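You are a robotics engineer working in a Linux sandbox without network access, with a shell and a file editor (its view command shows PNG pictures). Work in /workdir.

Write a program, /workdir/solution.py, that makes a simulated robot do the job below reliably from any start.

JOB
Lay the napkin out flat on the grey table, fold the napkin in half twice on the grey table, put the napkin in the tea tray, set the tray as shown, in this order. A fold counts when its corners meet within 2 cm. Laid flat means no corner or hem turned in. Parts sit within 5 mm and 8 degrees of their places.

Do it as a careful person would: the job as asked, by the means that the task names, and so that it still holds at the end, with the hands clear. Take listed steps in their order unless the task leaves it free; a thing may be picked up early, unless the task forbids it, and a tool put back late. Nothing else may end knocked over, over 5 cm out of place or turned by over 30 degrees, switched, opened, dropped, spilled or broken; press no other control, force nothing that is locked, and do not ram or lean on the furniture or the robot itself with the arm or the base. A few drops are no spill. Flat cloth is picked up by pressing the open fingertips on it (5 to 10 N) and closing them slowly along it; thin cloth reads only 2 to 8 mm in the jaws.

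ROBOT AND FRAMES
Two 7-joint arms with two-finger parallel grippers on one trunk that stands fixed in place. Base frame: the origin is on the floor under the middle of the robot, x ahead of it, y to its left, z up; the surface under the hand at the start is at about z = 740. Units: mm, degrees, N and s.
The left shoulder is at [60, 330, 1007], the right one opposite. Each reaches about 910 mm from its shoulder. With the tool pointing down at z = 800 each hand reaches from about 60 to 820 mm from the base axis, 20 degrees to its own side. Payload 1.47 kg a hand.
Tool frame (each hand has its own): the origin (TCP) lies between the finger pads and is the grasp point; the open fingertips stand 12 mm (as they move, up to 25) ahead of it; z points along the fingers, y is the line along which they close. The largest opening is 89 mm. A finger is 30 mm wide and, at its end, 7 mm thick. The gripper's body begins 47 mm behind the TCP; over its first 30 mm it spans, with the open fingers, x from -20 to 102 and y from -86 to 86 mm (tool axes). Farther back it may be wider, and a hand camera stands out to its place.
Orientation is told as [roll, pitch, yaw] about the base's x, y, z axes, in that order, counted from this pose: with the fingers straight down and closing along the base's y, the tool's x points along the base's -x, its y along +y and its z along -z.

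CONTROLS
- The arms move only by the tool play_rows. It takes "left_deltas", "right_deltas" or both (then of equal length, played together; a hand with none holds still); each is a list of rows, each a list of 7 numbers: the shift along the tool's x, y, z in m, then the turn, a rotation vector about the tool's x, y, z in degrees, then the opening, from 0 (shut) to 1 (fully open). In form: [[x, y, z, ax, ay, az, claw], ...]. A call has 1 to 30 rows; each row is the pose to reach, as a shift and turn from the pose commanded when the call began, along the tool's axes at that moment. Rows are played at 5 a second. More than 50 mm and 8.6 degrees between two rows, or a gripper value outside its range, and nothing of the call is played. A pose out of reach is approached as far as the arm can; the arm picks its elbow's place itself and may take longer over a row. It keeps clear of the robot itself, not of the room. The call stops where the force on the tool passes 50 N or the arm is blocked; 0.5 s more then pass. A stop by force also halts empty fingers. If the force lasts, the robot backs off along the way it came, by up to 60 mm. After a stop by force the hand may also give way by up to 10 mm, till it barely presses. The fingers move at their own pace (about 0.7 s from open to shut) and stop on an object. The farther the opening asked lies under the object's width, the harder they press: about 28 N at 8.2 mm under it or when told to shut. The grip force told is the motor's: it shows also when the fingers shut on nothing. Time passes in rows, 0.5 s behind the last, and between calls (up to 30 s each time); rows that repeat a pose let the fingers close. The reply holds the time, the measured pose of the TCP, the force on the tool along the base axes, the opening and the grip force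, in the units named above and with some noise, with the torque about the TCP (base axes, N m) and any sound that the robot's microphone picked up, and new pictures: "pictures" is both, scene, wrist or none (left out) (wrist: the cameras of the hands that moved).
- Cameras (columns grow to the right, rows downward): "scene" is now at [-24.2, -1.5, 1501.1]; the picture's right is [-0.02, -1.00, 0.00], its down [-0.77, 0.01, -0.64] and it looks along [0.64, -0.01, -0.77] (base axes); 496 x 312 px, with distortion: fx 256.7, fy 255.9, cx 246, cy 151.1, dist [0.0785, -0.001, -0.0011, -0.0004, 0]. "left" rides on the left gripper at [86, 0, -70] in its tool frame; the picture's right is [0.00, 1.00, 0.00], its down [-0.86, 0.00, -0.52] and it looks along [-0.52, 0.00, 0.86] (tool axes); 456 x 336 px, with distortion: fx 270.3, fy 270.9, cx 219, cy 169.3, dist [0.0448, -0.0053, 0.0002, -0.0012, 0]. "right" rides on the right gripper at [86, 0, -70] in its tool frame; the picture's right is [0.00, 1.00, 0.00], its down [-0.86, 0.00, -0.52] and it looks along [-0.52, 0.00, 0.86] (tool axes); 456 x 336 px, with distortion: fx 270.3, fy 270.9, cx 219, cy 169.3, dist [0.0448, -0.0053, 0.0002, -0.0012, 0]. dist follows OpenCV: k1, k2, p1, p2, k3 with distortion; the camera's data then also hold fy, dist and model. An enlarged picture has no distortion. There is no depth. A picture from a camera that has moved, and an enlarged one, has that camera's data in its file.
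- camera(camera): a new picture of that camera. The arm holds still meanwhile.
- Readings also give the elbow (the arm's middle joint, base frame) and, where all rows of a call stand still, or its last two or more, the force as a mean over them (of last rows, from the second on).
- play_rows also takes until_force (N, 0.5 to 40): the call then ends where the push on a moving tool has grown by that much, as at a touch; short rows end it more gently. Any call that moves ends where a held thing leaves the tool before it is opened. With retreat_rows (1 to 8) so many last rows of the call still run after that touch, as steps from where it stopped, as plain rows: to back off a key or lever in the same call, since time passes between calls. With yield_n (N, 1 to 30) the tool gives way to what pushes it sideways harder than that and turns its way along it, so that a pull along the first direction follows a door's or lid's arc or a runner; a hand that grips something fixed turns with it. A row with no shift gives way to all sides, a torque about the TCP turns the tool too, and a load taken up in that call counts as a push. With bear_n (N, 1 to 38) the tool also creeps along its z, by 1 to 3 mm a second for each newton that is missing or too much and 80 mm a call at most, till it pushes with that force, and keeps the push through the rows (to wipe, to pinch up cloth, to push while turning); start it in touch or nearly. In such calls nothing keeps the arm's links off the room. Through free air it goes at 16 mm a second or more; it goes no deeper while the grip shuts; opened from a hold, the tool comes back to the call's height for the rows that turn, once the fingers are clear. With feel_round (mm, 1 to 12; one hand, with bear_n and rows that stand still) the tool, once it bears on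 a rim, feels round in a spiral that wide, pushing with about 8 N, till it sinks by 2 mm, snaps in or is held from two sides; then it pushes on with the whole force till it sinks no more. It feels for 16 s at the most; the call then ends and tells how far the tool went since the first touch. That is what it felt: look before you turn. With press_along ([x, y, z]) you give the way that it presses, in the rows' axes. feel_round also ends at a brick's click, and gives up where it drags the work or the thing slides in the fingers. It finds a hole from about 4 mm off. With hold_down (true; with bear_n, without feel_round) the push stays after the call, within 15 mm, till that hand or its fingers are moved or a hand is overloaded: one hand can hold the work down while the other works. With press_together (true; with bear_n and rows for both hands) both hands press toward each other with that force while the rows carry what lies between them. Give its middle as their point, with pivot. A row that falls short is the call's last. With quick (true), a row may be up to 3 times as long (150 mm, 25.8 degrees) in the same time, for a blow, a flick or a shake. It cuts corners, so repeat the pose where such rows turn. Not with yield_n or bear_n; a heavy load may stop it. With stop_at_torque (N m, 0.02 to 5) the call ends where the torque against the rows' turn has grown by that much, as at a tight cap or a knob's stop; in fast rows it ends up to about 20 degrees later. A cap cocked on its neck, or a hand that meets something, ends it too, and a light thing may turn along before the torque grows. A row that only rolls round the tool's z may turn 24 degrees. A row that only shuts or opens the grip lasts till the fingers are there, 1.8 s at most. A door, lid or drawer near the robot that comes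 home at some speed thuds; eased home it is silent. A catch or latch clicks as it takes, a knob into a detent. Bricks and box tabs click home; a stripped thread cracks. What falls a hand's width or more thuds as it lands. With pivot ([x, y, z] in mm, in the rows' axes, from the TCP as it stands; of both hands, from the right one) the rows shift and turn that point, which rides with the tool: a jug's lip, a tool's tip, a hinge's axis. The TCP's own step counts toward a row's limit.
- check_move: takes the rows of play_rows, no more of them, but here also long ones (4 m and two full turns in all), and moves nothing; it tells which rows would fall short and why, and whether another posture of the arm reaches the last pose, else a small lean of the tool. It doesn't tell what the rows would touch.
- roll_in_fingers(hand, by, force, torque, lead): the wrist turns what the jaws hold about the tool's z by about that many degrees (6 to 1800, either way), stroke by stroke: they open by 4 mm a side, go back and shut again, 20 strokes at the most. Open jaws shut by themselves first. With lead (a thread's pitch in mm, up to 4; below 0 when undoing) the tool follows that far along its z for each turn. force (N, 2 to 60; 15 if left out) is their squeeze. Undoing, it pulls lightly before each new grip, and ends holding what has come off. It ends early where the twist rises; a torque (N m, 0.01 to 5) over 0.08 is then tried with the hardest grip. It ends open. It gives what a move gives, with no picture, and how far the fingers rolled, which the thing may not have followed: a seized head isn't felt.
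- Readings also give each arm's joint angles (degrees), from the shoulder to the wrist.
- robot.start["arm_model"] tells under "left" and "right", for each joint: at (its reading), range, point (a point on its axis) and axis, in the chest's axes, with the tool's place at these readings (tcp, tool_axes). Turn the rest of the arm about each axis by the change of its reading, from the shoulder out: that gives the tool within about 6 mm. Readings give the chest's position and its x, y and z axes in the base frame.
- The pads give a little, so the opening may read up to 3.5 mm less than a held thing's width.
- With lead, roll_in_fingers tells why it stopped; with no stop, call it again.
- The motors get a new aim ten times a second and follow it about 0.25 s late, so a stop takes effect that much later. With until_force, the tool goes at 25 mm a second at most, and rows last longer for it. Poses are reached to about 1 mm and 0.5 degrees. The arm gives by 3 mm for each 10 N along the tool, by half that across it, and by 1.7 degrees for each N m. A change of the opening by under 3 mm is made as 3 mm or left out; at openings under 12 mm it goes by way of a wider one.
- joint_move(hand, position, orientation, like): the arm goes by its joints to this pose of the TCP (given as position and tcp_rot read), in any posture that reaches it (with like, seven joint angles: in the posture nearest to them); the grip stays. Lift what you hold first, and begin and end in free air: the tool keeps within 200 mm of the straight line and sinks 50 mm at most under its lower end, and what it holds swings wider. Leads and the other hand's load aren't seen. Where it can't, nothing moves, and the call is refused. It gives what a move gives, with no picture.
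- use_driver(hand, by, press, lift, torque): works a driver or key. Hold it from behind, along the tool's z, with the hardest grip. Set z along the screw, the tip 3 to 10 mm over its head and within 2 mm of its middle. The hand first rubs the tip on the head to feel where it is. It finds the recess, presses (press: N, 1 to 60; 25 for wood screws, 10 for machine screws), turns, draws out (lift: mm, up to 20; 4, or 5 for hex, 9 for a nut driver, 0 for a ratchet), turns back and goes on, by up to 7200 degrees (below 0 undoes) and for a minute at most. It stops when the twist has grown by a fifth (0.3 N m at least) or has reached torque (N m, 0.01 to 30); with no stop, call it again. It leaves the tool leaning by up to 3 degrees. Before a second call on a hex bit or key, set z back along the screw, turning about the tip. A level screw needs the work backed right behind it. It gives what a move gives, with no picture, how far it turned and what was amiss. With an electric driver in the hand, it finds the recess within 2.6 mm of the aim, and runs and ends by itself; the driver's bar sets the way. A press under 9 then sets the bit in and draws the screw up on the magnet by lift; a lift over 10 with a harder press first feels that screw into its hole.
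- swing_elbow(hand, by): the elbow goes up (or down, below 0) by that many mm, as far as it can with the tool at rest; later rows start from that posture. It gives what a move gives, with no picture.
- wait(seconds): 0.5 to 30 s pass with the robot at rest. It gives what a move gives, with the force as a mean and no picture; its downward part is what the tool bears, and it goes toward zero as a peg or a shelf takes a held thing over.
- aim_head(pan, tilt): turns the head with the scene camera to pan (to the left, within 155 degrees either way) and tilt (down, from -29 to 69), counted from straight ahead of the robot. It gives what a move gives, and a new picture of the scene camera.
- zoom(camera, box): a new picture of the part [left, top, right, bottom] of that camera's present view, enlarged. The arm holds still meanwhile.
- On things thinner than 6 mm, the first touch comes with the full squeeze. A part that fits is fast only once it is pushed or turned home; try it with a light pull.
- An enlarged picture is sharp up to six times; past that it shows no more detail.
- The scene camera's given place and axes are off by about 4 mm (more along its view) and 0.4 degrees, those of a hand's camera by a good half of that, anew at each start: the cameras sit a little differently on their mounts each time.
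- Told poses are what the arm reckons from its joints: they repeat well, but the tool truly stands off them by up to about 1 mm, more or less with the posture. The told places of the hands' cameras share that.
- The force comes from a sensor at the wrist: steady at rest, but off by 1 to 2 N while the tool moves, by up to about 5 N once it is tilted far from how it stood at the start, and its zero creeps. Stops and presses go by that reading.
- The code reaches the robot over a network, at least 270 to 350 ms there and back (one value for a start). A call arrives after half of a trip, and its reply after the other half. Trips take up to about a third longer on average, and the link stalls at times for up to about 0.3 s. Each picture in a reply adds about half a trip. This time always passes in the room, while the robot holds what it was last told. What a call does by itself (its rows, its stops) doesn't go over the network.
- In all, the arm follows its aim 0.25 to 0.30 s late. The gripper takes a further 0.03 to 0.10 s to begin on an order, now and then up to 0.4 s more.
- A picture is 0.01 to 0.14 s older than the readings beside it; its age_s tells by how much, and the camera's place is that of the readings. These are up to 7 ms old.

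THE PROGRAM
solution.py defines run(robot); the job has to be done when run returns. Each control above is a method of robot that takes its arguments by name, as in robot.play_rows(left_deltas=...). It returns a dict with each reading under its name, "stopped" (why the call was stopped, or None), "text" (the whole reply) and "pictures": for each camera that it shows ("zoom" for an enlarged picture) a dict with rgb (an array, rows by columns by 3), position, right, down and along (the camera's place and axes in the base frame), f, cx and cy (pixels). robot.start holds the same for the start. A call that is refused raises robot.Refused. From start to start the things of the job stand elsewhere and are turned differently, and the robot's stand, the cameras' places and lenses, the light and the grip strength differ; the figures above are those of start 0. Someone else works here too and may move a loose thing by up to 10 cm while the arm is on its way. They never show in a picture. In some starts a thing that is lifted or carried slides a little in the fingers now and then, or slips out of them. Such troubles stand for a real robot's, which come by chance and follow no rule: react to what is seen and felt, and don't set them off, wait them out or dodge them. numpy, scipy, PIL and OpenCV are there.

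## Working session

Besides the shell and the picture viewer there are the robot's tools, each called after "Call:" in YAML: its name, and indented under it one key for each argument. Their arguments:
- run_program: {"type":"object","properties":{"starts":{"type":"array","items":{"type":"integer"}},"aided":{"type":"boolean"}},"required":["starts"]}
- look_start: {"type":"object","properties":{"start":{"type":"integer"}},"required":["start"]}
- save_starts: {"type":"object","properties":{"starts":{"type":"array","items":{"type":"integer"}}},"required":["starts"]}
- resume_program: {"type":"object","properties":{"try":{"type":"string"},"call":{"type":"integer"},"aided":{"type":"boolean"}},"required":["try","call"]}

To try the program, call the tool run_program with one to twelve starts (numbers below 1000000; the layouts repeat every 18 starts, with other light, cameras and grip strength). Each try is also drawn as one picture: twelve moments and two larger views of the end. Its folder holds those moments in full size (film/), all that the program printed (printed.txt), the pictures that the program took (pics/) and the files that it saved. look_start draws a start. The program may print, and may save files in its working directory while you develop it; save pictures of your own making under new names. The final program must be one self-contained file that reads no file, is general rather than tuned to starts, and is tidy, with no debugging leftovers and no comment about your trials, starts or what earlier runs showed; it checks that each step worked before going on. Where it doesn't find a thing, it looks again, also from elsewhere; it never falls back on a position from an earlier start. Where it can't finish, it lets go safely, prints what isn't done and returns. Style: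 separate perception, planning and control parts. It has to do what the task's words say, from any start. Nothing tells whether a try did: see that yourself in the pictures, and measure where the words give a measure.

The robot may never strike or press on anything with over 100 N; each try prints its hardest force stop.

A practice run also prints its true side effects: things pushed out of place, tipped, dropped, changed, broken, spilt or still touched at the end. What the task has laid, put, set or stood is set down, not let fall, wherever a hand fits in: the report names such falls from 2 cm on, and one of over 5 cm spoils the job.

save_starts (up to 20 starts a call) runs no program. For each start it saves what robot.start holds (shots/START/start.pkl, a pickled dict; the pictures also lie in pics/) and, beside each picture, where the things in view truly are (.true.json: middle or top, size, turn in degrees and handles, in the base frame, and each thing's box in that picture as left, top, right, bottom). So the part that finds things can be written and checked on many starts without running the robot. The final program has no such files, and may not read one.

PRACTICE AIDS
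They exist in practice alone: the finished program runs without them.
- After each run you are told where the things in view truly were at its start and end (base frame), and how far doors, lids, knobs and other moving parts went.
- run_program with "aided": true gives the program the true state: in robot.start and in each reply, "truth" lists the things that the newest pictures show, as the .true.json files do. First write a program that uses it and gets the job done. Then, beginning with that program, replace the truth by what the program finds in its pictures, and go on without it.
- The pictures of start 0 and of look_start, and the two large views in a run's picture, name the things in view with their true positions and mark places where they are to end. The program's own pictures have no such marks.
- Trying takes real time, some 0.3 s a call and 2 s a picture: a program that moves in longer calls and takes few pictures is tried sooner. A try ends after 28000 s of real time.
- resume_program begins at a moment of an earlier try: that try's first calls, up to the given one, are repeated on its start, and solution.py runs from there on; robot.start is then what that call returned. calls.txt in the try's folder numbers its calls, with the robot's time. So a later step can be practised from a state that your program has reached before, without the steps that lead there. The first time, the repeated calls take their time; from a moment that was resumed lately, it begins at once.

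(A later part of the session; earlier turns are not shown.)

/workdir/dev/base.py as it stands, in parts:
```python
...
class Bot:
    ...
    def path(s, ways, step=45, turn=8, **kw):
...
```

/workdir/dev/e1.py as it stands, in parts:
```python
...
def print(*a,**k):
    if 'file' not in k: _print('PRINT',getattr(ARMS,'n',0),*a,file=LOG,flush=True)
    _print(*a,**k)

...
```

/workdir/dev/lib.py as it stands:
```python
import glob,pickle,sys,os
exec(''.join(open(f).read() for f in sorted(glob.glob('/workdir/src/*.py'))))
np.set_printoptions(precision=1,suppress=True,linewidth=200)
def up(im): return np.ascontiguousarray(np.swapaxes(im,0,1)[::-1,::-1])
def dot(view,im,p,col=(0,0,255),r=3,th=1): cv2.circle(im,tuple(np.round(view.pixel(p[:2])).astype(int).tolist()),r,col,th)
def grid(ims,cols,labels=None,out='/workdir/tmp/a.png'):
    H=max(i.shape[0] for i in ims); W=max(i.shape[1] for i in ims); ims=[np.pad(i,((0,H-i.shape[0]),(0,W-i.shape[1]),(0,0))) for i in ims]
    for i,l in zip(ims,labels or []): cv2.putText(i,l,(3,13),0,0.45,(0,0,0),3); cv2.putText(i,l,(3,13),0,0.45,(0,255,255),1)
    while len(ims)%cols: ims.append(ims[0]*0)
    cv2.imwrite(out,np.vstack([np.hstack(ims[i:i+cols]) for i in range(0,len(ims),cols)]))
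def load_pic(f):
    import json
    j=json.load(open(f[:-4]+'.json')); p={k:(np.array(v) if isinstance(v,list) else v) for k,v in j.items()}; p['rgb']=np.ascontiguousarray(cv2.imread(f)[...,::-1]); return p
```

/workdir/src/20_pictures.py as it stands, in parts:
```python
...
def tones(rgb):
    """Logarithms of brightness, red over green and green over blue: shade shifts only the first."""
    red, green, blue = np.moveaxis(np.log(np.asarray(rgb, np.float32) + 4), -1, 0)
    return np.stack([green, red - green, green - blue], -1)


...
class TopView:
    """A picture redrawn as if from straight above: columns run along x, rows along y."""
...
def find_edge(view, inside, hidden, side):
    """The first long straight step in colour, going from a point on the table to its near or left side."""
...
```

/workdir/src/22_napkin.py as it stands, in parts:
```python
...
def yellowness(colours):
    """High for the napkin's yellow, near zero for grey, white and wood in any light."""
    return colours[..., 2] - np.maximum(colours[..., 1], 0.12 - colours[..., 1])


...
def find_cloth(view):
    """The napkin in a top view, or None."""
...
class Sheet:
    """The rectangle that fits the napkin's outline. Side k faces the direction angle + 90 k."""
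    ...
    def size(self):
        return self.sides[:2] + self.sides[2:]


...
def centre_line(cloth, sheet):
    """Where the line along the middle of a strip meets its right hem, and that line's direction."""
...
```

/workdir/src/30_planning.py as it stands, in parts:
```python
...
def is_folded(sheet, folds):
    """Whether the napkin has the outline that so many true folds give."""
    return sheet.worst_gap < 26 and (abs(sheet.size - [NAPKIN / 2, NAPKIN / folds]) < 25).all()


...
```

```bash
cd /workdir && cat > dev/stripnum.py <<'EOF'
# stripnum.py RUN... : strip measures before the second fold
exec(open('/workdir/dev/lib.py').read())
for d in sorted(sum((glob.glob(f'/workdir/runs/{r}*') for r in sys.argv[1:]),[])):
    out=[];L=np.nan;length=None
    for f in sorted(glob.glob(d+'/pics/*_left.png'))[-11:]:
        p=load_pic(f)
        if p['along'][2]>-0.98: continue
        c=find_cloth(TopView(p,p['position'],420,fingers=True))
        s=c and Sheet(c)
        if s and c.whole and is_folded(s,1) and length is None: length=s.size[1]; out.append(f'len {length:.0f}'); continue
        if length is None: continue
        if not(s and c.whole):
            place=p['position'][:2]; v=TopView(p,place,140); e=find_edge(v,place-[0,20],yellowness(v.tones)>0.22,'left')
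            L=e(place[0]-40) if e else np.nan; out.append(f'edge {L:.1f}'); continue
        if s and is_folded(s,2): break
        if s:
            r,a=centre_line(c,s); e=find_edge(c.view,c.centre,c.mask,'left'); E=e(r[0]) if e else np.nan
            out.append(f'[E {E:.1f} over {r[1]+length-L:.0f} same {r[1]+length-E:.0f} short {length-s.size[1]:.0f}]')
    print(os.path.basename(d),*out)
EOF
python3 dev/stripnum.py 091_ 078_ 076_
```

```text
076_start266 len 292 [E 413.4 over nan same 19 short 0] [E 414.0 over nan same 22 short 5]
076_start267 len 293 [E nan over nan same nan short -0]
076_start268 len 295 [E 412.8 over nan same 20 short 0] [E 412.6 over nan same 28 short 17] [E 412.7 over nan same 27 short 16]
076_start269 len 296 [E 461.7 over nan same 20 short 2]
076_start270 len 292 [E nan over nan same nan short 5]
076_start271 len 298 [E nan over nan same nan short 4]
076_start272 len 298 [E nan over nan same nan short 2]
076_start273 len 298 [E nan over nan same nan short 2]
076_start274 len 298 [E nan over nan same nan short 21] [E nan over nan same nan short 23] [E nan over nan same nan short 23] [E nan over nan same nan short 10]
076_start275 len 294 [E nan over nan same nan short 1]
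076_start276 len 296 [E 412.8 over nan same 19 short 3]
076_start278 len 288 [E nan over nan same nan short -6] [E nan over nan same nan short 17] [E nan over nan same nan short 16]
078_start342 len 293 [E nan over nan same nan short 7]
078_start343 len 292 [E nan over nan same nan short -1]
078_start344 len 293 [E 416.1 over nan same 14 short -2]
078_start345 len 298 [E nan over nan same nan short 2]
078_start346 len 296 [E nan over nan same nan short 5]
078_start349 len 299 [E 366.8 over nan same 20 short 3]
078_start350 len 297 [E nan over nan same nan short 3]
078_start351 len 295 [E 416.6 over nan same 26 short 9]
078_start353 len 297 [E nan over nan same nan short 3]
078_start355 len 298 [E nan over nan same nan short 11]
078_start357 len 296 [E nan over nan same nan short 3]
078_start358 len 293 [E nan over nan same nan short 4]
091_start374 len 294 edge 414.4 [E 414.1 over 22 same 22 short 5]
091_start375 len 299 edge 515.3 [E nan over 22 same nan short 4]
091_start376 len 301 edge 414.9 [E 415.4 over 23 same 22 short 4]
091_start377 len 295 edge 468.7 [E 466.4 over 20 same 23 short 1]
091_start378 len 295 edge 565.8 [E nan over 21 same nan short 7]
091_start379 len 291 edge 415.1 [E nan over 19 same nan short 10] [E 412.2 over 23 same 26 short 20] [E 411.4 over 23 same 27 short 21] [E 411.2 over 22 same 26 short 18]
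091_start380 len 298 edge 414.1 [E 412.9 over 21 same 23 short 2]
091_start381 len 295 edge 516.4 [E nan over 21 same nan short 3]
091_start384 len 292 edge 415.0 [E 414.0 over 20 same 21 short 4]
091_start387 len 291 edge 413.0 [E 411.1 over 20 same 22 short 6]
091_start389 len 294 edge 463.6 [E nan over 21 same nan short 2]
091_start391 len 293 edge 566.2 [E nan over 20 same nan short 3]
```

```bash
cd /workdir && cat src/24_tea_set.py src/32_tea_plan.py
```

```text
# ----------------------------------------------------------------------------
# Perception: the tea set
#
# Colours are taken relative to the table's grey, which removes the camera's cast.
# ----------------------------------------------------------------------------

def ramp(values, low, high):
    return np.clip((values - low) / (high - low), 0, 1).astype(np.float32)


def redness(colours):
    return ramp(colours[..., 1] - colours[..., 2], 0.3, 0.7)


def copperness(colours):
    """Above nought for copper; the tray's wood comes close to it in warm light."""
    return np.min([colours[..., 1] - 0.36, colours[..., 2] - 0.31, 0.3 - colours[..., 1] + colours[..., 2]], axis=0)


def greenness(colours):
    return np.minimum(-0.12 - colours[..., 1], colours[..., 2] + 0.02)


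def red_edges(colours, scale):
    return ramp(np.hypot(*np.gradient(cv2.GaussianBlur(redness(colours), (0, 0), 1.0 / scale), scale)), 0, 0.22)


def green_lines(colours, scale):
    warmth = cv2.GaussianBlur(colours[..., 1].astype(np.float32), (0, 0), 1.0 / scale)
    dip = cv2.morphologyEx(warmth, cv2.MORPH_BLACKHAT, disc(7 / scale))
    return ramp(dip, 0.012, 0.04 if scale > 0.7 else 0.08) * (warmth < 0.07)


def brass_lines(colours, scale):
    return ramp(cv2.morphologyEx(colours[..., 0].astype(np.float32), cv2.MORPH_TOPHAT, disc(4 / scale)), 0.08, 0.3)


# A round thing and the circle by which it is found: that circle's usual height over the table,
# the filter that brings it out, and how much of it has to show.
Kind = namedtuple("Kind", "name radius height level lines least")
SAUCER = Kind("saucer", 28.8, 13.5, 17.0, red_edges, 0.33)
BEAKER = Kind("beaker", 23.3, 50.0, 57.0, green_lines, 0.58)
CADDY = Kind("caddy", 22.0, 60.0, 65.0, None, None)
WIDE_RING = Kind("wide ring", 32.4, 2.0, TRAY_FLOOR + 2, brass_lines, 0.36)
SMALL_RING = Kind("small ring", 25.4, 2.0, TRAY_FLOOR + 2, brass_lines, 0.36)

# The parts that can fall over: their radii at heights over their middle, and how their colour stands out.
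WARM, GREEN = (0, 3, 3), (0, -7, 0)
PROFILE = {CADDY: ((-29.3, 22), (29.3, 22)), BEAKER: ((-25, 15), (-8, 23.8), (25, 24.6))}
TINT = {CADDY: WARM, BEAKER: GREEN}
COLOURING = {CADDY: copperness, BEAKER: greenness}


class Part(namedtuple("Part", "centre axis", defaults=[(0.0, 0.0, 1.0)])):
    @property
    def place(self):
        return self.centre[:2]

    @property
    def tilt(self):
        return float(np.degrees(np.arccos(np.clip(self.axis[2], -1, 1))))

    @property
    def stands(self):
        return self.tilt < 11


def table_grey(picture, near):
    """The table's colour in a picture that shows more bare table than anything else."""
    view = TopView(picture, picture["position"], 350, 3.0, fingers=True)
    return np.median(view.tones[view.seen & (view.x > near + 5)], axis=0)


def find_circles(picture, grey, kind, around, reach):
    """The centres of the things of that kind within reach of a place, the nearest first."""
    scale = 0.4 if reach < 80 else 1.0
    view = TopView(picture, around, reach + kind.radius + 5, scale, TABLE + kind.level, fingers=reach > 80)
    half = int((kind.radius + 4) / scale)
    steps = np.arange(-half, half + 1) * scale
    kernel = np.exp(-0.5 * (np.hypot(*np.meshgrid(steps, steps)) - kind.radius) ** 2)
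    match = cv2.filter2D(kind.lines(view.tones - grey, scale) * view.seen, -1, kernel / kernel.sum())
    match[np.hypot(view.x - around[0], view.y - around[1]) > reach] = 0
    centres = []
    while match.max() > kind.least:
        top = match >= 0.97 * match.max()
        best = view.place(np.unravel_index(match.argmax(), match.shape)[::-1])
        away = np.hypot(view.x - best[0], view.y - best[1])
        centres.append(view.places(top & (away < 3)).mean(0))
        match[away < 1.6 * kind.radius] = 0
    return sorted(centres, key=lambda centre: distance(centre, around))


def find_patches(picture, grey, near, colouring):
    """The middles of the things of a colour on the table, those that show most of it first."""
    view = TopView(picture, picture["position"], 450, 1.5, TABLE + 35, fingers=True)
    strength = colouring(view.tones - grey)
    pieces = blobs(grown(grown((strength > 0) & view.seen & (view.x > near + 25), -2), 3), 150)
    return [view.places(piece).mean(0) for piece in sorted(pieces, key=lambda piece: -strength[piece].clip(0).sum())]


class Tray(namedtuple("Tray", "centre row")):
    """The tray's middle, and the direction of the row of rings: the rings lie to the left of it."""

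    def place(self, along, leftward):
        return self.centre + along * unit(self.row) + leftward * unit(self.row + 90)

    def ring(self, k):
        return self.place(74.0 * k, 107.0)

    @property
    def bed(self):
        """The middle of the napkin's compartment."""
        return self.place(0, -50.0)

    def heights(self, places):
        """How high the tray's floor, rims and divider stand at the places: nought beside the tray."""
        own = (places - self.centre) @ np.transpose([unit(self.row), unit(self.row + 90)])
        outside = (abs(own) - np.array(TRAY_SIZE) / 2).max(-1)
        on_rim = (outside > -7) | (abs(own[..., 1] - 57) < 4)
        return np.where(on_rim, TRAY_RIM, TRAY_FLOOR) * (outside < 3)

    def beds(self, places):
        """Whether all the places lie within that compartment."""
        inside = abs((places - self.bed) @ np.transpose([unit(self.row), unit(self.row + 90)]))
        return (inside < np.array(BED_SIZE) / 2).all()


def outline_contrast(picture, colours, points, tint, gap):
    """How clearly a thing of that tint ends along the outline of the points, from 0 to 1."""
    hull = cv2.convexHull(project(picture, points).astype(np.float32))[:, 0]
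    sides = np.roll(hull, -1, 0) - hull
    lengths = np.linalg.norm(sides, axis=1)
    outward = sides[:, ::-1] * [1, -1] / lengths[:, None]
    pixels = hull + np.multiply.outer(np.linspace(0.05, 0.95, 10), sides)
    step = sample(colours, pixels - gap * outward) - sample(colours, pixels + gap * outward)
    return np.average(np.tanh(step @ tint + abs(step[..., 0])).mean(0), weights=lengths)


def fit_outline(pictures, shape, tint, guesses):
    """The pose at which the points shape(pose) outline a thing of that tint, on or just over the table. Or None."""
    def misfit(pose, images, gap):
        points = shape(pose)
        afloat = max(abs(points[:, 2].min() - TABLE - 4) - 6, 0)
        return 0.01 * afloat - np.mean([outline_contrast(*pair, points, tint, gap) for pair in zip(pictures, images)])

    for gap, keep in ((8.0, 3), (4.0, 2), (1.5, 1)):
        images = [cv2.GaussianBlur(tones(picture["rgb"]), (0, 0), gap / 2) for picture in pictures]
        steps = np.eye(len(guesses[0]) + 1)[:, 1:] * 1.5 * gap
        fits = sorted((optimize.minimize(misfit, guess, (images, gap), "Nelder-Mead",
                                         options=dict(initial_simplex=guess + steps, xatol=gap / 15, fatol=1))
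                       for guess in guesses), key=lambda fit: fit.fun)[:keep]
        guesses = [fit.x for fit in fits]
    return guesses[0] if fits[0].fun < -0.45 else None


def find_tray(picture, grey, near):
    """The tray in a picture that shows most of it, or None."""
    def shape(pose):
        corners = [Tray(pose[:2], pose[2]).place(*corner) for corner in np.array(TRAY_SIZE) / 2 * CORNERS]
        return np.array([over_table(corner, height) for corner in corners for height in (8, 17)])

    view = TopView(picture, picture["position"], 450, 1.5, TABLE + 15, fingers=True)
    colours = view.tones - grey
    wood = (colours[..., 1] > 0.22) & (colours[..., 1] < 0.42) & (colours[..., 0] < -0.25) & (view.x > near + 10)
    pieces = blobs(grown(grown(wood & view.seen, -2), 4), 6000)
    if not pieces:
        return None
    centre, _, angle = cv2.minAreaRect(view.places(pieces[0]).astype(np.float32))
    pose = fit_outline([picture], shape, WARM, [np.r_[centre, angle + turn] for turn in (0, 90)])
    if pose is None:
        return None
    trays = [Tray(pose[:2], (pose[2] + 90) % 180 + turn) for turn in (-90, 90)]
    return max(trays, key=lambda tray: sum(len(find_circles(picture, grey, kind, tray.ring(k), 12))
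                                           for k, kind in ((-1, WIDE_RING), (0, SMALL_RING), (1, WIDE_RING))))


def ground_heights(picture, grey, tray, places):
    """How high the bare table, the pale board or the tray stands at each place."""
    colours = sample(tones(picture["rgb"]), project(picture, np.insert(places, 2, TABLE + 9, axis=-1))) - grey
    heights = tray.heights(places)
    return np.where(heights > 0, heights, 9.0 * (colours[..., 1] > 0.1) + 9.0 * (colours[..., 1] > 0.25))


def wall_points(centre, axis, profile, angles, towards=(1.0, 0.1, 0.01)):
    """Points on a round wall; the angles count round its axis from the given direction."""
    side = np.cross(axis, towards)
    side /= np.linalg.norm(side)
    circle = unit(angles).T @ [np.cross(side, axis), side]
    return np.array([centre + height * axis + radius * circle for height, radius in profile])


def find_body(pictures, kind, around):
    """A beaker or the caddy, standing or fallen, from pictures taken at different places. Or None."""
    def shape(pose):
        axis = leaning(pose[3:]).apply([0, 0, 1])
        return wall_points(pose[:3], axis, PROFILE[kind], np.arange(0, 360, 15.0)).reshape(-1, 3)

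    turns = range(0, 180 if kind is CADDY else 360, 45)
    leans = [(0, 0)] + [80 * unit(turn) for turn in turns] + [(170, 0)] * (kind is BEAKER)
    pose = fit_outline(pictures, shape, TINT[kind], [np.r_[over_table(around, 32), lean] for lean in leans])
    if pose is None:
        return None
    centre, axis = pose[:3], leaning(pose[3:]).apply([0, 0, 1])
    if kind is CADDY and abs(axis[2]) > 0.7:
        axis *= np.sign(axis[2])
    elif kind is CADDY:
        axis = max((axis, -axis), key=lambda way: sum(groove_depth(picture, centre, way) for picture in pictures))
    if not Part(centre, axis).stands:
        return Part(centre, axis)
    centre = fit_outline(pictures, lambda middle: shape(np.r_[middle, 0, 0]), TINT[kind], [centre])
    return None if centre is None else Part(centre)


def groove_depth(picture, centre, axis):
    """How dark a line runs round the caddy where the lid's edge would be if the axis pointed to the lid."""
    profile = [(height, CADDY.radius) for height in np.arange(6, 24, 0.5)]
    wall = wall_points(centre, axis, profile, np.arange(-45, 46, 3.0), picture["position"] - centre)
    light = sample(tones(picture["rgb"])[..., 0], project(picture, wall)).mean(1)
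    return (np.minimum(light[:-10], light[10:]) - light[5:-5]).max()


# ----------------------------------------------------------------------------
# Planning: the tea set
# ----------------------------------------------------------------------------

FALLEN_GRIP = 14.0  # how far the TCP stays behind a fallen part's axis

# The pose in which a fallen part is taken, its width in the fingers, and how it is rested: the fingers' lean
# along the heading, and the direction of its top from that heading, or None if it stands.
Turning = namedtuple("Turning", "cost take width lean top")


def strain(pose):
    """By how much a pose of the right hand lies outside the arm's easy range."""
    return max(abs(arm_span("right", pose) - 435) - 165, 0)


def headings_at(place):
    """The headings that the right hand can take at a place, the most natural first."""
    return azimuth(place - SHOULDER["right"][:2]) + np.array(sorted(range(-130, 131, 10), key=abs))


def view_from_above(place, height=250.0):
    poses = [camera_at(over_table(place, height), heading) for heading in headings_at(place)]
    return min(poses, key=strain)


def holding(kind, place, height, heading, lean):
    """The hand round an upright part, its fingertips at that height and leaning forward by lean."""
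    tips = over_table(place + 12 * np.tan(np.radians(lean)) * unit(heading), height)
    return tips_at(tips, heading, lean * unit(heading), 2 * kind.radius)


def under_fingers(place, heading, runs, ground):
    """How high the ground stands under each of the two fingers, at these distances from the place between them."""
    ways = np.multiply.outer(np.multiply.outer((-1, 1), runs), unit(heading + 90))
    return ground(place + ways[:, :, None] + np.outer([-15, 0, 15], unit(heading))).max(2)


def grasp_heading(kind, place, lean, others, ground):
    """The heading that keeps the fingers off the other parts and, at a saucer, gives both low and even ground."""
    def cost(heading):
        reach = np.multiply.outer(np.linspace(-1, 1, 15) * (kind.radius + 36), unit(heading + 90))
        crowding = sum(max(58 - np.linalg.norm(place + reach - other, axis=1).min(), 0) for other in others)
        under = under_fingers(place, heading, kind.radius + np.arange(6, 24, 3), ground) * (kind is SAUCER)
        highest = under[:, :3].max(1)
        unevenness = np.ptp(highest) + highest.max() + under.mean()
        return crowding + unevenness + strain(holding(kind, place, 10, heading, lean))

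    return min(headings_at(place), key=cost)


def round_fallen(point, heading, lean, opening):
    """The hand round a fallen part, at a point of its axis."""
    return tcp_at(point - FALLEN_GRIP * tool_axes(heading, lean)[:, 2], heading, lean, opening)


def awkwardness(pose, others):
    """How far the right hand reaches into the other tall parts, and out of its easy range."""
    centres, radii = hand_balls(pose)
    crowding = sum(max((radii + 32 - np.linalg.norm(centres - over_table(other, 42), axis=1)).max(), 0)
                   for other in others)
    roll = abs(wrap(pose[3] - azimuth(pose[:3] - SHOULDER["right"])))
    return 5 * crowding + strain(shifted(pose, [0, 0, 80] - 50 * axes_of(pose)[:, 2])) + max(roll - 120, 0) / 2


def turnings(kind, part, tray, others):
    """The ways to take a fallen part and to turn it upright, or else onto its side.

    Each is a pose of the hand relative to the part: rolled round its axis and pitched away from its top.
    """
    top = azimuth(part.axis)
    tumble = leaning(-part.tilt * unit(top)).as_matrix()
    for roll, pitch, shift in product(range(0, 360, 15), range(-120, 151, 15), (7, 0, 14)):
        axes = tumble @ tool_axes(top + roll, pitch * unit(top + roll))
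        if axes[2, 2] > -0.83:
            continue
        point, (heading, lean) = part.centre + shift * part.axis, heading_and_lean(axes)
        ground = under_fingers(point[:2], heading, kind.radius + np.arange(0, 19, 3), tray.heights).max()
        lowest = point[2] - abs(axes[2]) @ [15, kind.radius + 16, 8]
        lift = max(TABLE + max(ground + 2, 8) - lowest, 0)
        take = round_fallen(point + [0, 0, lift], heading, lean, 2 * kind.radius + 18)
        side = 0 if -35 < pitch < 65 else np.sign(pitch)
        turned = pitch - 90 * side
        cost = awkwardness(take, others) + 18 * abs(side) + 3 * max(lift - 3, 0) + 10 * abs(axes[2, 1])
        yield Turning(cost + abs(turned) / 20, take, 2 * kind.radius, turned, 90 - 90 * side if side else None)


def by_its_ends(kind, part, others):
    """The ways to take a lying part by its two ends, and to lay it down as it is."""
    length = PROFILE[kind][-1][0] - PROFILE[kind][0][0]
    for top, pitch in product((-90, 90), (0, -20, 20)):
        heading = azimuth(part.axis) - top
        take = round_fallen(part.centre + [0, 0, 3], heading, pitch * unit(heading), length + 18)
        yield Turning(awkwardness(take, others) + 40 + 3 * abs(part.tilt - 90), take, length, pitch, top)


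def alike(pose, other):
    """Whether in two poses the fingers close at much the same place, and along much the same line."""
    return distance(pose[:3], other[:3]) < 25 and abs(axes_of(pose)[:, 1] @ axes_of(other)[:, 1]) > 0.9


def resting(kind, turning, room, others):
    """The pose in which the turned part rests on the free table, within easy reach for what comes next."""
    poses = []
    for leftward in (0, 60, 120):
        spot = np.array([max(room.near + 100, 540), max(room.right + 70, 40) + leftward])
        for heading in headings_at(spot):
            put = round_fallen(over_table(spot, kind.height / 2), heading, turning.lean * unit(heading),
                               turning.width - 9)
            cost = awkwardness(put, others)
            if turning.top is not None:
                top = heading + turning.top
                again = round_fallen(over_table(spot, kind.radius), top, -30 * unit(top), FULL_OPEN)
                cost += awkwardness(again, others)
            poses.append((cost, put))
    return min(poses, key=lambda pair: pair[0])[1]


def clear_of_rims(tray, place, others):
    """The nearest place where a saucer has room for the fingers, off the tray's rims and the other parts."""
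    room = np.multiply.outer(np.arange(0, 41, 4), unit(np.arange(0, 360, 10)).T)
    spots = [place + step for step in product(range(-60, 61, 4), repeat=2)]
    clear = [spot for spot in spots if tray.heights(spot + room).max() < TRAY_RIM
             and all(distance(spot, other) > 2 * SAUCER.radius for other in others)]
    return min(clear, key=partial(distance, place), default=place)
```

```bash
cd /workdir && cat src/52_tray_steps.py; cat runs/091_start389/printed.txt; ls runs/091_start389/pics/*right.png | sed 's/.*\///' | tr '\n' ' '
```

```text
# ----------------------------------------------------------------------------
# Steps: the tea set
# ----------------------------------------------------------------------------

SETTING = ((SAUCER, 1), (SAUCER, -1), (BEAKER, 1), (BEAKER, -1), (CADDY, 0))  # parts and their rings, in order
SET_SAUCER = SAUCER._replace(level=TRAY_FLOOR + SAUCER.height, least=0.2)     # glare can make it pale
STANDS_ON = {SAUCER: WIDE_RING, BEAKER: SET_SAUCER, CADDY: SMALL_RING}
GRIP_HEIGHT = 32.0               # of the fingertips over the table, on a beaker or the caddy
CARRY_HEIGHT = 80.0              # of a carried part's foot
ON_PLACE = (0.0, 2.6, 3.1, 3.6)  # how far off its place a part may be seen, by how often it has been set down there


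class TrayWork:
    """Finds the tray and sets the parts on it, with the right hand."""

    def __init__(self, arms, room):
        self.arms, self.room = arms, room
        self.grey = self.tray = None
        self.parts = {}                  # for each kind, where such parts were last seen
        self.offsets = {}                # for each ring, how far from its expected place a close look has shown it
        self.placings = Counter()        # for each part and ring, how often in a row the hand has set it down there
        self.blanks = []                 # the places where a close look has not shown the part that was expected
        self.missed = []                 # the poses in which the hand has tried to take a part since it last held one

    def picture(self):
        return self.arms.picture("right")

    def survey(self, wanted, name):
        """Looks over the table, from one place after another, until wanted gives something."""
        near, tray = self.room.near, None
        for y in (-300, -520, -80, 140):
            self.arms.swing("right", camera_at(over_table([near + 140, y], 520), azimuth([300, y + 300]) * 0.8))
            picture = self.picture()
            self.grey = table_grey(picture, near) if self.grey is None else self.grey
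            tray = tray or find_tray(picture, self.grey, near)
            self.tray = tray or self.tray
            self.parts = {kind: [place for place in find_circles(picture, self.grey, kind, picture["position"][:2], 420)
                                 if place[0] > near] for kind in (SAUCER, BEAKER)}
            self.parts[BEAKER] += [place for place in find_patches(picture, self.grey, near, greenness)
                                   if all(distance(place, rim) > 40 for rim in self.parts[BEAKER])]
            self.parts[CADDY] = sorted(find_patches(picture, self.grey, near, copperness), key=self.doubt)[:1]
            found = wanted()
            if found:
                return found
        raise Failed(f"no {name} is to be seen")

    def doubt(self, place):
        return sum(distance(place, blank) < 30 for blank in self.blanks)

    def find_tray(self):
        self.tray = None
        return self.survey(lambda: self.tray, "tray")

    def confirm_tray(self):
        """Tells where the tray stands now, as the hand's camera sees it from where it is."""
        picture = self.picture()
        if not find_circles(picture, self.grey, SMALL_RING, self.tray.ring(0), 12):
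            self.tray = find_tray(picture, self.grey, self.room.near)
        if self.tray is None:
            raise Failed("the tray is not where it was seen")
        return self.tray

    def loose(self, kind, ring):
        """The parts of that kind that are not on another ring, the surest and the nearest to this one first."""
        taken = [self.tray.ring(k) for other, k in SETTING if other is kind and k != ring]
        return sorted((place for place in self.parts[kind] if all(distance(place, t) > 20 for t in taken)),
                      key=lambda place: (self.doubt(place), distance(place, self.tray.ring(ring))))

    def others(self, part, kinds):
        return [place for kind in kinds for place in self.parts[kind] if distance(place, part.place) > 35]

    def calibrate(self):
        """Sees the small ring with the hand turned two ways: the difference tells how the camera sits."""
        ring, pictures, places = self.find_tray().ring(0), [], []
        for turn in (-25, 65):
            self.arms.go("right", camera_at(over_table(ring, 250), headings_at(ring)[0] + turn))
            pictures.append(self.picture())
            places += find_circles(pictures[-1], self.grey, SMALL_RING, ring, 15)[:1]
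        if len(places) < 2:
            raise Failed("the small ring is not where the tray was seen")
        self.arms.calibrate("right", pictures, places)

    def astray(self, place):
        """Whether a beaker is on the tray, but not on a saucer's ring."""
        return self.tray.heights(place) > 0 and min(distance(place, self.tray.ring(k)) for k in (-1, 1)) > 10

    def outline(self, kind, place, picture):
        """Takes a second picture of a part, from aslant, and finds how it stands or lies."""
        pose = view_from_above(place)
        lean = pose[4:6] * 0.1 + lean_to_reach("right", over_table(place, 120))
        self.arms.go("right", tcp_at(over_table(place, 140), pose[3], lean, FULL_OPEN))
        patches = find_patches(picture, self.grey, self.room.near, COLOURING[kind])
        return find_body([picture, self.picture()], kind, next((p for p in patches if distance(p, place) < 25), place))

    def locate(self, kind, place):
        """Looks closely at the part near a place. Gives the part and the picture from above it."""
        for _ in range(2):
            self.arms.go("right", view_from_above(place))
            picture = self.picture()
            part = kind.lines and next(map(Part, find_circles(picture, self.grey, kind, place, 35)), None)
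            if kind in PROFILE and (part is None or self.astray(part.place)):
                body = self.outline(kind, place, picture)
                part = body if part is None or (body and not body.stands) else part
            if part is None:
                break
            if distance(part.place, place) < 20:
                return part, picture
            place = part.place
        self.blanks.append(place)
        raise Failed(f"the {kind.name} is not where it was seen")

    def shut_on(self, kind, width, pose):
        self.arms.go("right", *[opened(pose, width + change) for change in (8, 3, -2, -9, -9, -9)])
        if not -5 < self.arms.width("right") - width < 4:
            raise Failed(f"the {kind.name} is not in the fingers")
        self.missed.clear()

    def pick(self, kind, place, heading, lean, play):
        """Takes an upright part. Gives the most by which its foot may lie under the fingertips."""
        def above(height):
            return opened(holding(kind, place, height, heading, lean), 2 * kind.radius + play)

        self.missed.append(above(GRIP_HEIGHT))
        self.arms.go("right", above(110), above(74))
        met = self.arms.creep("right", above(-8 if kind is SAUCER else GRIP_HEIGHT))
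        pose = self.arms.pose("right")
        if kind is SAUCER and met and pose[2] < above(12)[2]:
            pose = shifted(self.arms.measured("right"), [0, 0, 1.5 + play / 4])
        elif met:
            raise Failed(f"a finger met something beside the {kind.name}")
        self.shut_on(kind, 2 * kind.radius, pose)
        return pose[2] - above(0)[2]

    def set_down(self, kind, width, pose):
        """Lowers the held part towards the pose until it rests, and lets go of it."""
        if not self.arms.creep("right", pose):
            raise Failed(f"the {kind.name} met no ground")
        pose = self.arms.measured("right")
        self.arms.go("right", *[opened(pose, width + change) for change in (-2, 3, 9, 9)])
        back = -55 * axes_of(pose)[:, 2] if np.hypot(*pose[4:6]) > 25 else np.zeros(3)
        pose = opened(shifted(pose, back), width + 9)
        self.arms.go("right", pose, shifted(pose, [0, 0, TABLE + 130 - pose[2]]), step=25)

    def stand_up(self, kind, part):
        """Takes a fallen part to the free table and turns it upright there, or else onto its side. Tells where."""
        others = self.others(part, PROFILE)
        turning = min([*turnings(kind, part, self.tray, others), *by_its_ends(kind, part, others)],
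                      key=lambda way: way.cost + 100 * sum(alike(way.take, pose) for pose in self.missed))
        take, put = turning.take, resting(kind, turning, self.room, others)
        back = -axes_of(take)[:, 2]
        self.missed.append(take)
        self.arms.go("right", shifted(take, 50 * back + [0, 0, 70]), shifted(take, 50 * back))
        if self.arms.creep("right", take) and distance(self.arms.measured("right")[:3], take[:3]) > 6:
            raise Failed(f"a finger met something beside the {kind.name}")
        take = shifted(self.arms.measured("right"), back)
        self.shut_on(kind, turning.width, take)
        self.arms.go("right", opened(shifted(take, [0, 0, 80]), put[6]), shifted(put, [0, 0, 85]),
                     shifted(put, [0, 0, 24]), step=35, turn=6)
        self.set_down(kind, turning.width, shifted(put, [0, 0, -20]))
        return (put[:3] + FALLEN_GRIP * axes_of(put)[:, 2])[:2]

    def upright(self, kind, place):
        """Locates the part near a place, after standing it up if it has fallen."""
        for _ in range(5):
            part, picture = self.locate(kind, place)
            if part.stands:
                return part, picture
            place = self.stand_up(kind, part)
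        raise Failed(f"the {kind.name} does not stand")

    def aim(self, kind, ring):
        """Looks down on the ring, or the saucer, that the part is to stand on. Tells its middle."""
        for _ in range(2):
            place = self.tray.ring(ring)
            pose = view_from_above(place)
            self.arms.go("right", shifted(pose, [*-25 * unit(pose[3]), 0]))
            for centre in find_circles(self.picture(), self.grey, STANDS_ON[kind], place, 30):
                return centre
            self.find_tray()
        raise Failed(f"the place for the {kind.name} is not to be seen")

    def carry(self, kind, part, picture, goal):
        """Takes an upright part to its goal and sets it down, or puts it back if the goal is no longer there."""
        facing = (self.tray.row + 90) % 180 - 90
        lean = 1.15 * np.linalg.norm(lean_to_reach("right", over_table(goal, CARRY_HEIGHT + GRIP_HEIGHT)))
        ground = partial(ground_heights, picture, self.grey, self.tray)
        heading = facing
        if distance(part.place, goal) > 5:
            heading = grasp_heading(kind, part.place, lean, self.others(part, self.parts), ground)
        play = 10 if kind is SAUCER and self.tray.heights(part.place) else 16
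        depth = self.pick(kind, part.place, heading, lean, play)

        def held(place, heading, foot):
            return opened(holding(kind, place, foot + depth, heading, lean), 2 * kind.radius - 9)

        def put(place, heading):
            self.arms.go("right", held(place, heading, CARRY_HEIGHT), held(place, heading, 22), step=30)
            self.set_down(kind, 2 * kind.radius, held(place, heading, -14))

        self.arms.go("right", held(part.place, heading, CARRY_HEIGHT), held(goal, facing, CARRY_HEIGHT), step=35)
        if all(distance(seen, goal) > 5 for seen in find_circles(self.picture(), self.grey, STANDS_ON[kind], goal, 20)):
            put(part.place, heading)
            raise Failed(f"the place for the {kind.name} has moved")
        put(goal, facing)

    def nudge(self, saucer):
        """Sets the shut fingertips in a saucer that lies against a rim, and slides it clear. Tells where to."""
        def tips(place, height):
            return tips_at(over_table(place, height), headings_at(goal)[0], lean_to_reach("right", over_table(goal, 0)))

        goal = clear_of_rims(self.tray, saucer.place, self.others(saucer, self.parts))
        if distance(goal, saucer.place) > 3:
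            self.arms.go("right", tips(saucer.place, 110), tips(saucer.place, 40), step=25)
            self.arms.creep("right", tips(saucer.place, 5))
            height = self.arms.measured("right")[2] - tips(saucer.place, 0)[2]
            self.arms.go("right", *[tips(place, height) for place in (saucer.place, goal, goal)], step=4, bear_n=3)
            self.arms.rise(["right"], 70, 0)
        return goal

    def set_part(self, kind, ring):
        """Brings a part to its ring, and corrects it until it is seen to sit there."""
        place = self.survey(lambda: self.loose(kind, ring), kind.name)[0]
        if ring not in self.offsets or distance(place, self.tray.ring(ring)) > 25:
            self.offsets[ring] = self.aim(kind, ring) - self.tray.ring(ring)
        goal = self.tray.ring(ring) + self.offsets[ring]
        for _ in range(4):
            part, picture = self.upright(kind, place)
            if distance(part.place, goal) < ON_PLACE[self.placings[kind, ring]]:
                return
            placings = self.placings.pop((kind, ring), 0)
            if kind is SAUCER and any(distance(pose[:2], part.place) < 35 for pose in self.missed):
                part, picture = self.locate(kind, self.nudge(part))
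            self.carry(kind, part, picture, goal)
            self.placings[kind, ring] = min(placings + 1, len(ON_PLACE) - 1)
            place = goal
        raise Failed(f"the {kind.name} does not sit in its place")

    def set_tray(self):
        """Stands up what lies on the tray, sets the parts, and looks again at those that may have been disturbed."""
        self.find_tray()
        for kind in PROFILE:
            for k, place in enumerate(self.parts[kind]):
                if self.tray.heights(place):
                    self.parts[kind][k] = self.upright(kind, place)[0].place
        for kind, ring in SETTING + SETTING[2:]:
            if kind is not SAUCER or all(distance(place, self.tray.ring(ring)) > 30 for place in self.parts[BEAKER]):
                self.set_part(kind, ring)


Trying again: the beaker does not sit in its place.
Trying again: what was held has slipped out.
Done: the napkin lies folded in the tray, and the tray is set.
000_right.png 126_right.png 159_right.png 185_right.png 192_right.png 194_right.png 196_right.png 198_right.png 201_right.png 203_right.png 205_right.png 207_right.png 213_right.png 219_right.png 221_right.png 223_right.png 225_right.png 231_right.png 238_right.png 243_right.png 249_right.png 252_right.png 254_right.png 256_right.png 261_right.png 268_right.png 273_right.png 280_right.png 285_right.png 291_right.png 297_right.png 305_right.png 307_right.png 309_right.png 311_right.png 313_right.png 316_right.png 321_right.png 327_right.png 329_right.png 339_right.png 341_right.png 350_right.png 352_right.png 354_right.png 356_right.png 358_right.png 360_right.png 362_right.png 364_right.png 366_right.png 376_right.png 378_right.png 389_right.png 391_right.png 400_right.png 406_right.png 412_right.png 414_right.png 416_right.png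 418_right.png 423_right.png 430_right.png 432_right.png 434_right.png 436_right.png 438_right.png 443_right.png 449_right.png 451_right.png 454_right.png 456_right.png 458_right.png 460_right.png 462_right.png 464_right.png 466_right.png 468_right.png 
```

```bash
cd /workdir && cat > dev/pics.py <<'EOF'
# pics.py RUN_startK first last [cols scale]: hand pictures
exec(open('/workdir/dev/lib.py').read())
d=sys.argv[1]; a,b=int(sys.argv[2]),int(sys.argv[3]); cols=int(sys.argv[4]) if len(sys.argv)>4 else 4; sc=float(sys.argv[5]) if len(sys.argv)>5 else 0.8
fs=[f for f in sorted(glob.glob(f'/workdir/runs/{d}/pics/*_[lr]*.png')) if a<=int(os.path.basename(f)[:3])<=b]
grid([cv2.resize(cv2.imread(f),None,fx=sc,fy=sc,interpolation=cv2.INTER_AREA) for f in fs],cols,[os.path.basename(f)[:3] for f in fs])
EOF
python3 dev/pics.py 091_start389 249 345 5 0.72
```

```text
(no output)
```

View /workdir/tmp/a.png

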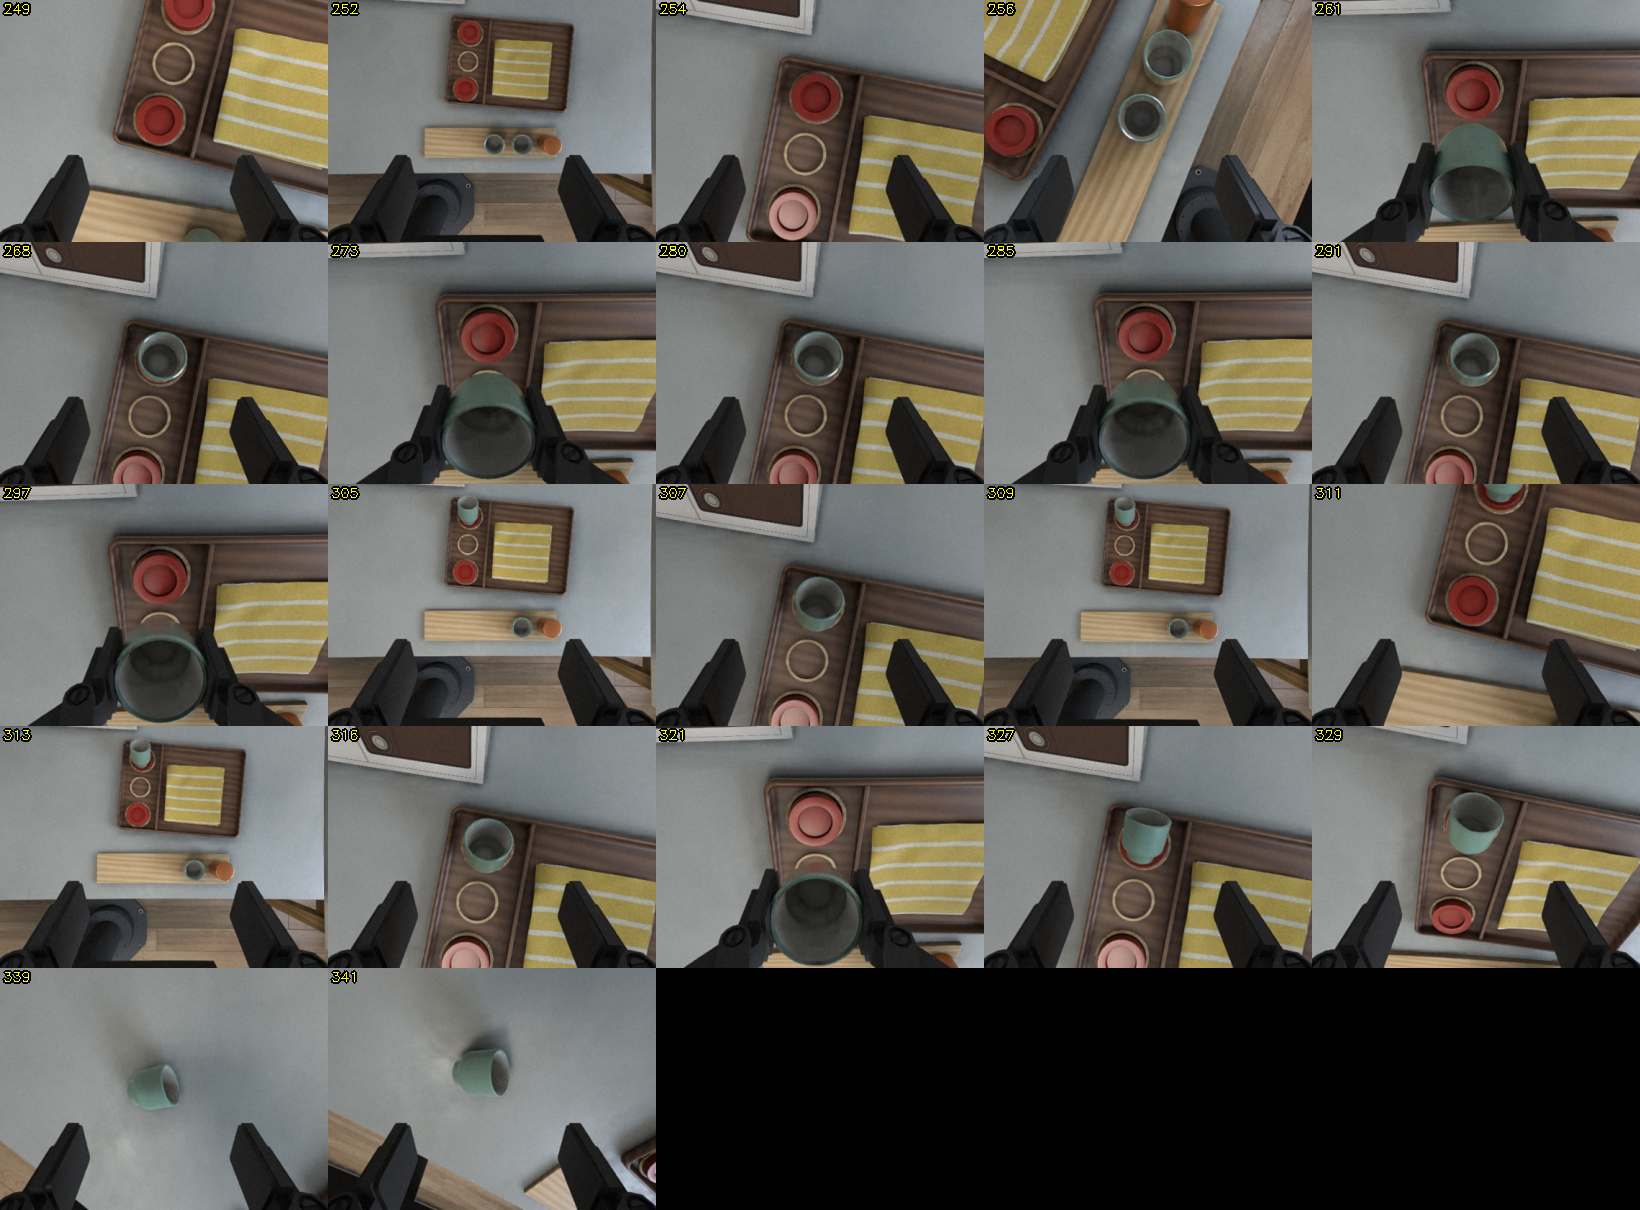

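```bash
cd /workdir && python3 dev/pics.py 091_start389 346 470 7 0.55
```

```text
(no output)
```

View /workdir/tmp/a.png

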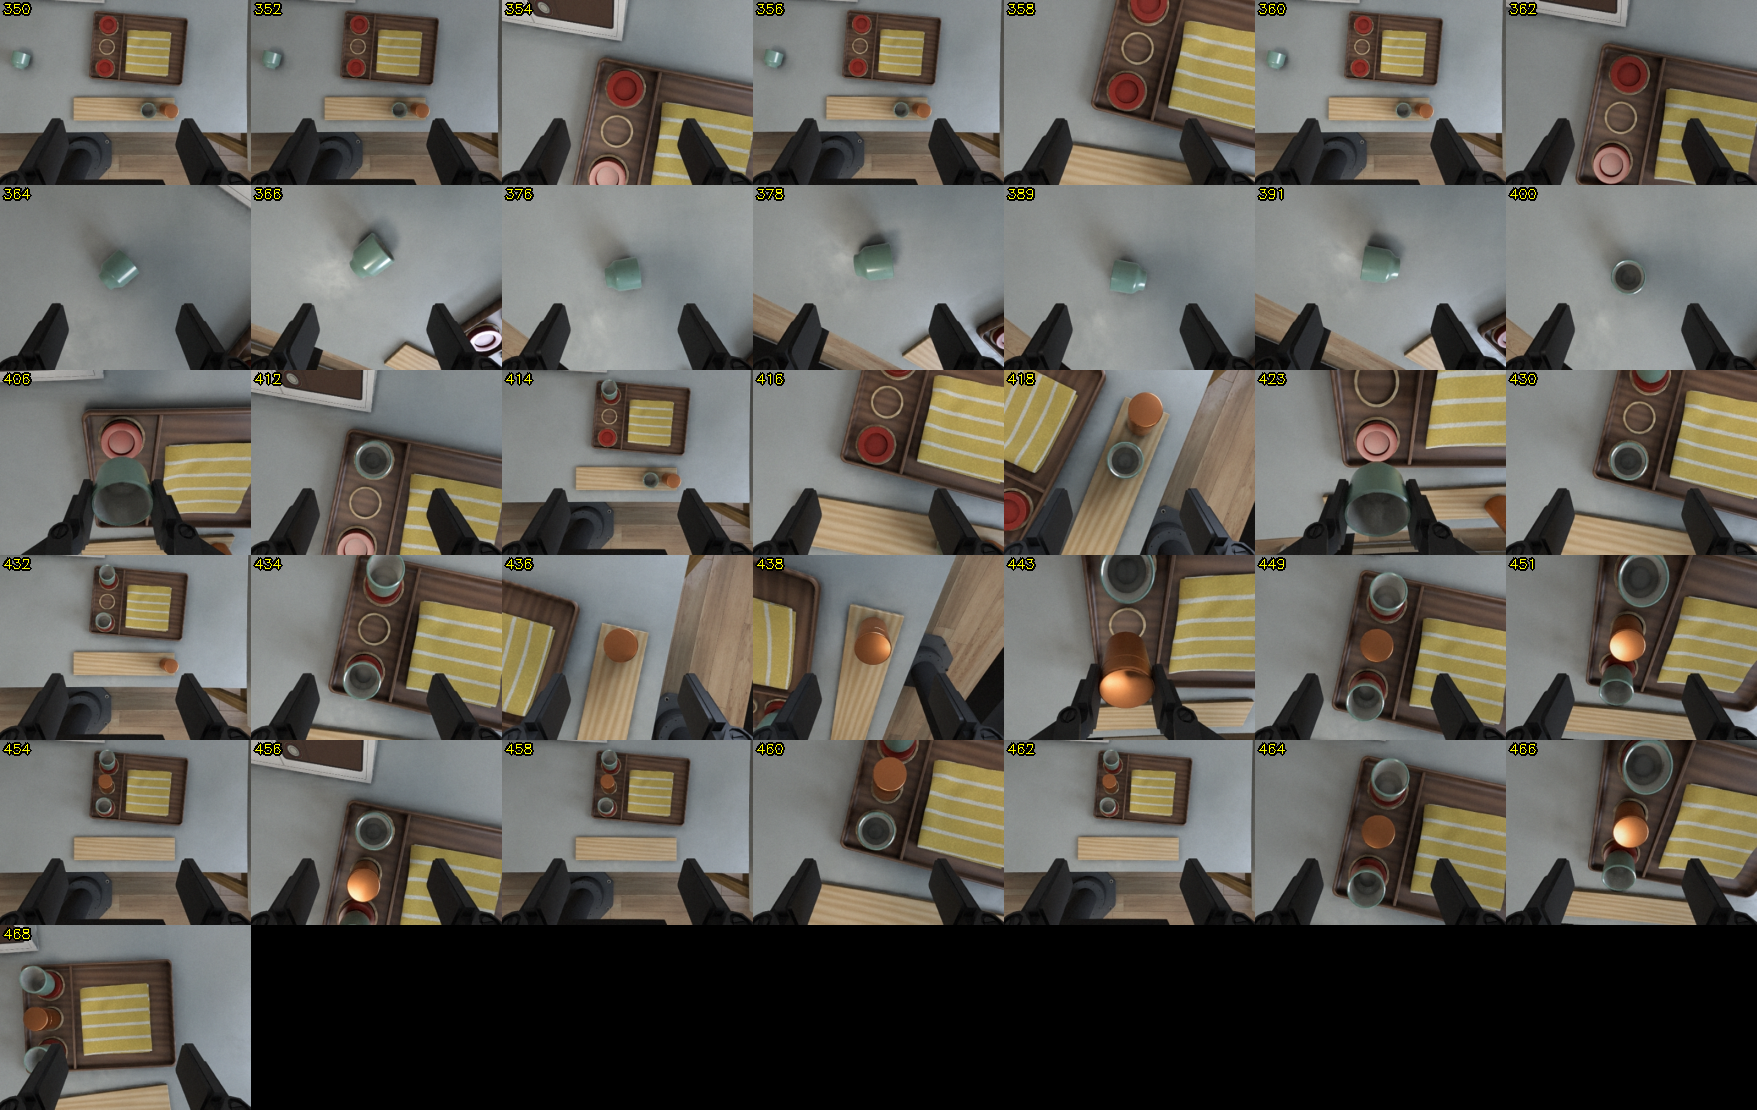

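```bash
cd /workdir && cat > dev/carries.py <<'EOF'
# carries.py RUN... : the sequence of carried parts, and how far off each beaker was seen afterwards
exec(open('/workdir/dev/lib.py').read())
for d in sorted(sum((glob.glob(f'/workdir/runs/{r}*') for r in sys.argv[1:]),[])):
    out=[]
    for f in sorted(glob.glob(d+'/pics/*_right.png')):
        p=load_pic(f)
        if p['along'][2]<-0.98 or p['position'][2]>1010: continue
        t=tones(p['rgb']); c=int(p['cx'])
        fingers=(t[215:235,c-75:c+75,0]<np.log(45)).mean()
        if fingers<0.08: continue
        b=np.median(t[195:215,c-18:c+18].reshape(-1,3),0)
        out.append('B' if b[1]<0.0 else 's' if b[1]-b[2]>0.3 else 'c')
    print(os.path.basename(d),''.join(out),'|',' '.join(l.strip()[14:44] for l in open(d+'/printed.txt') if l.startswith('Try')))
EOF
python3 dev/carries.py 091_ 078_ 076_ 064_
```

```text
064_start228 ssBBcc | what was held has slipped out.
064_start229 ssBB | what was held has slipped out. a finger met something beside  a finger met something beside 
064_start230 ccsBBcccc | what was held has slipped out.
064_start231 cssBBc | 
064_start232 cssBBBcc | the caddy is not in the finger a place is out of reach.
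064_start233 cssBBccc | the saucer is not in the finge
064_start234 c | 
064_start235 cssBBcc | 
064_start236 cssBBccccc | 
064_start238 cssBBcc | 
064_start240 ssBBcccc | the caddy is not where it was 
064_start242 csBBccc | 
076_start266 cssBBc | the beaker is not in the finge
076_start267 ssBBc | 
076_start268 cssBBccc | what was held has slipped out.
076_start269 cssBBcc | 
076_start270 ssBBcc | the beaker is not in the finge
076_start271 cssBBcc | 
076_start272 csssBBccc | 
076_start273 ssBBcccccccccc | the caddy does not sit in its 
076_start274 cssBBccsc | the beaker is not in the finge
076_start275 cssBBccc | 
076_start276 ssBBBc | 
076_start278 BsBccc | 
078_start342 BssBBcccc | 
078_start343 BssBBcc | 
078_start344 csssBBcsc | 
078_start345 ssBBccc | 
078_start346 cssBBcc | 
078_start349 BssBBcc | 
078_start350 cccsBcccc | 
078_start351 cssBB | the caddy is not where it was  the caddy is not where it was  the caddy is not where it was  the caddy is not where it was  the caddy is not where it was  the caddy is not where it was  the caddy is not where it was  the caddy is not where it was 
078_start353 ccsBBcsB | 
078_start355 cssBBBccccc | 
078_start357 cssBBccc | 
078_start358 ssBBBccc | the caddy is not in the finger
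091_start374 cssBBc | the beaker is not in the finge
091_start375 ssBBcc | 
091_start376 cssBBccc | the saucer is not in the finge
091_start377 cssBBccc | 
091_start378 cssBBcc | 
091_start379 cssBBcB | 
091_start380 ssBBc | 
091_start381 cssBBccc | 
091_start384 cssBBcc | 
091_start387 cssBBcc | 
091_start389 ccssBBBccBBccss | the beaker does not sit in its what was held has slipped out.
091_start391 ssBBcc | 
```

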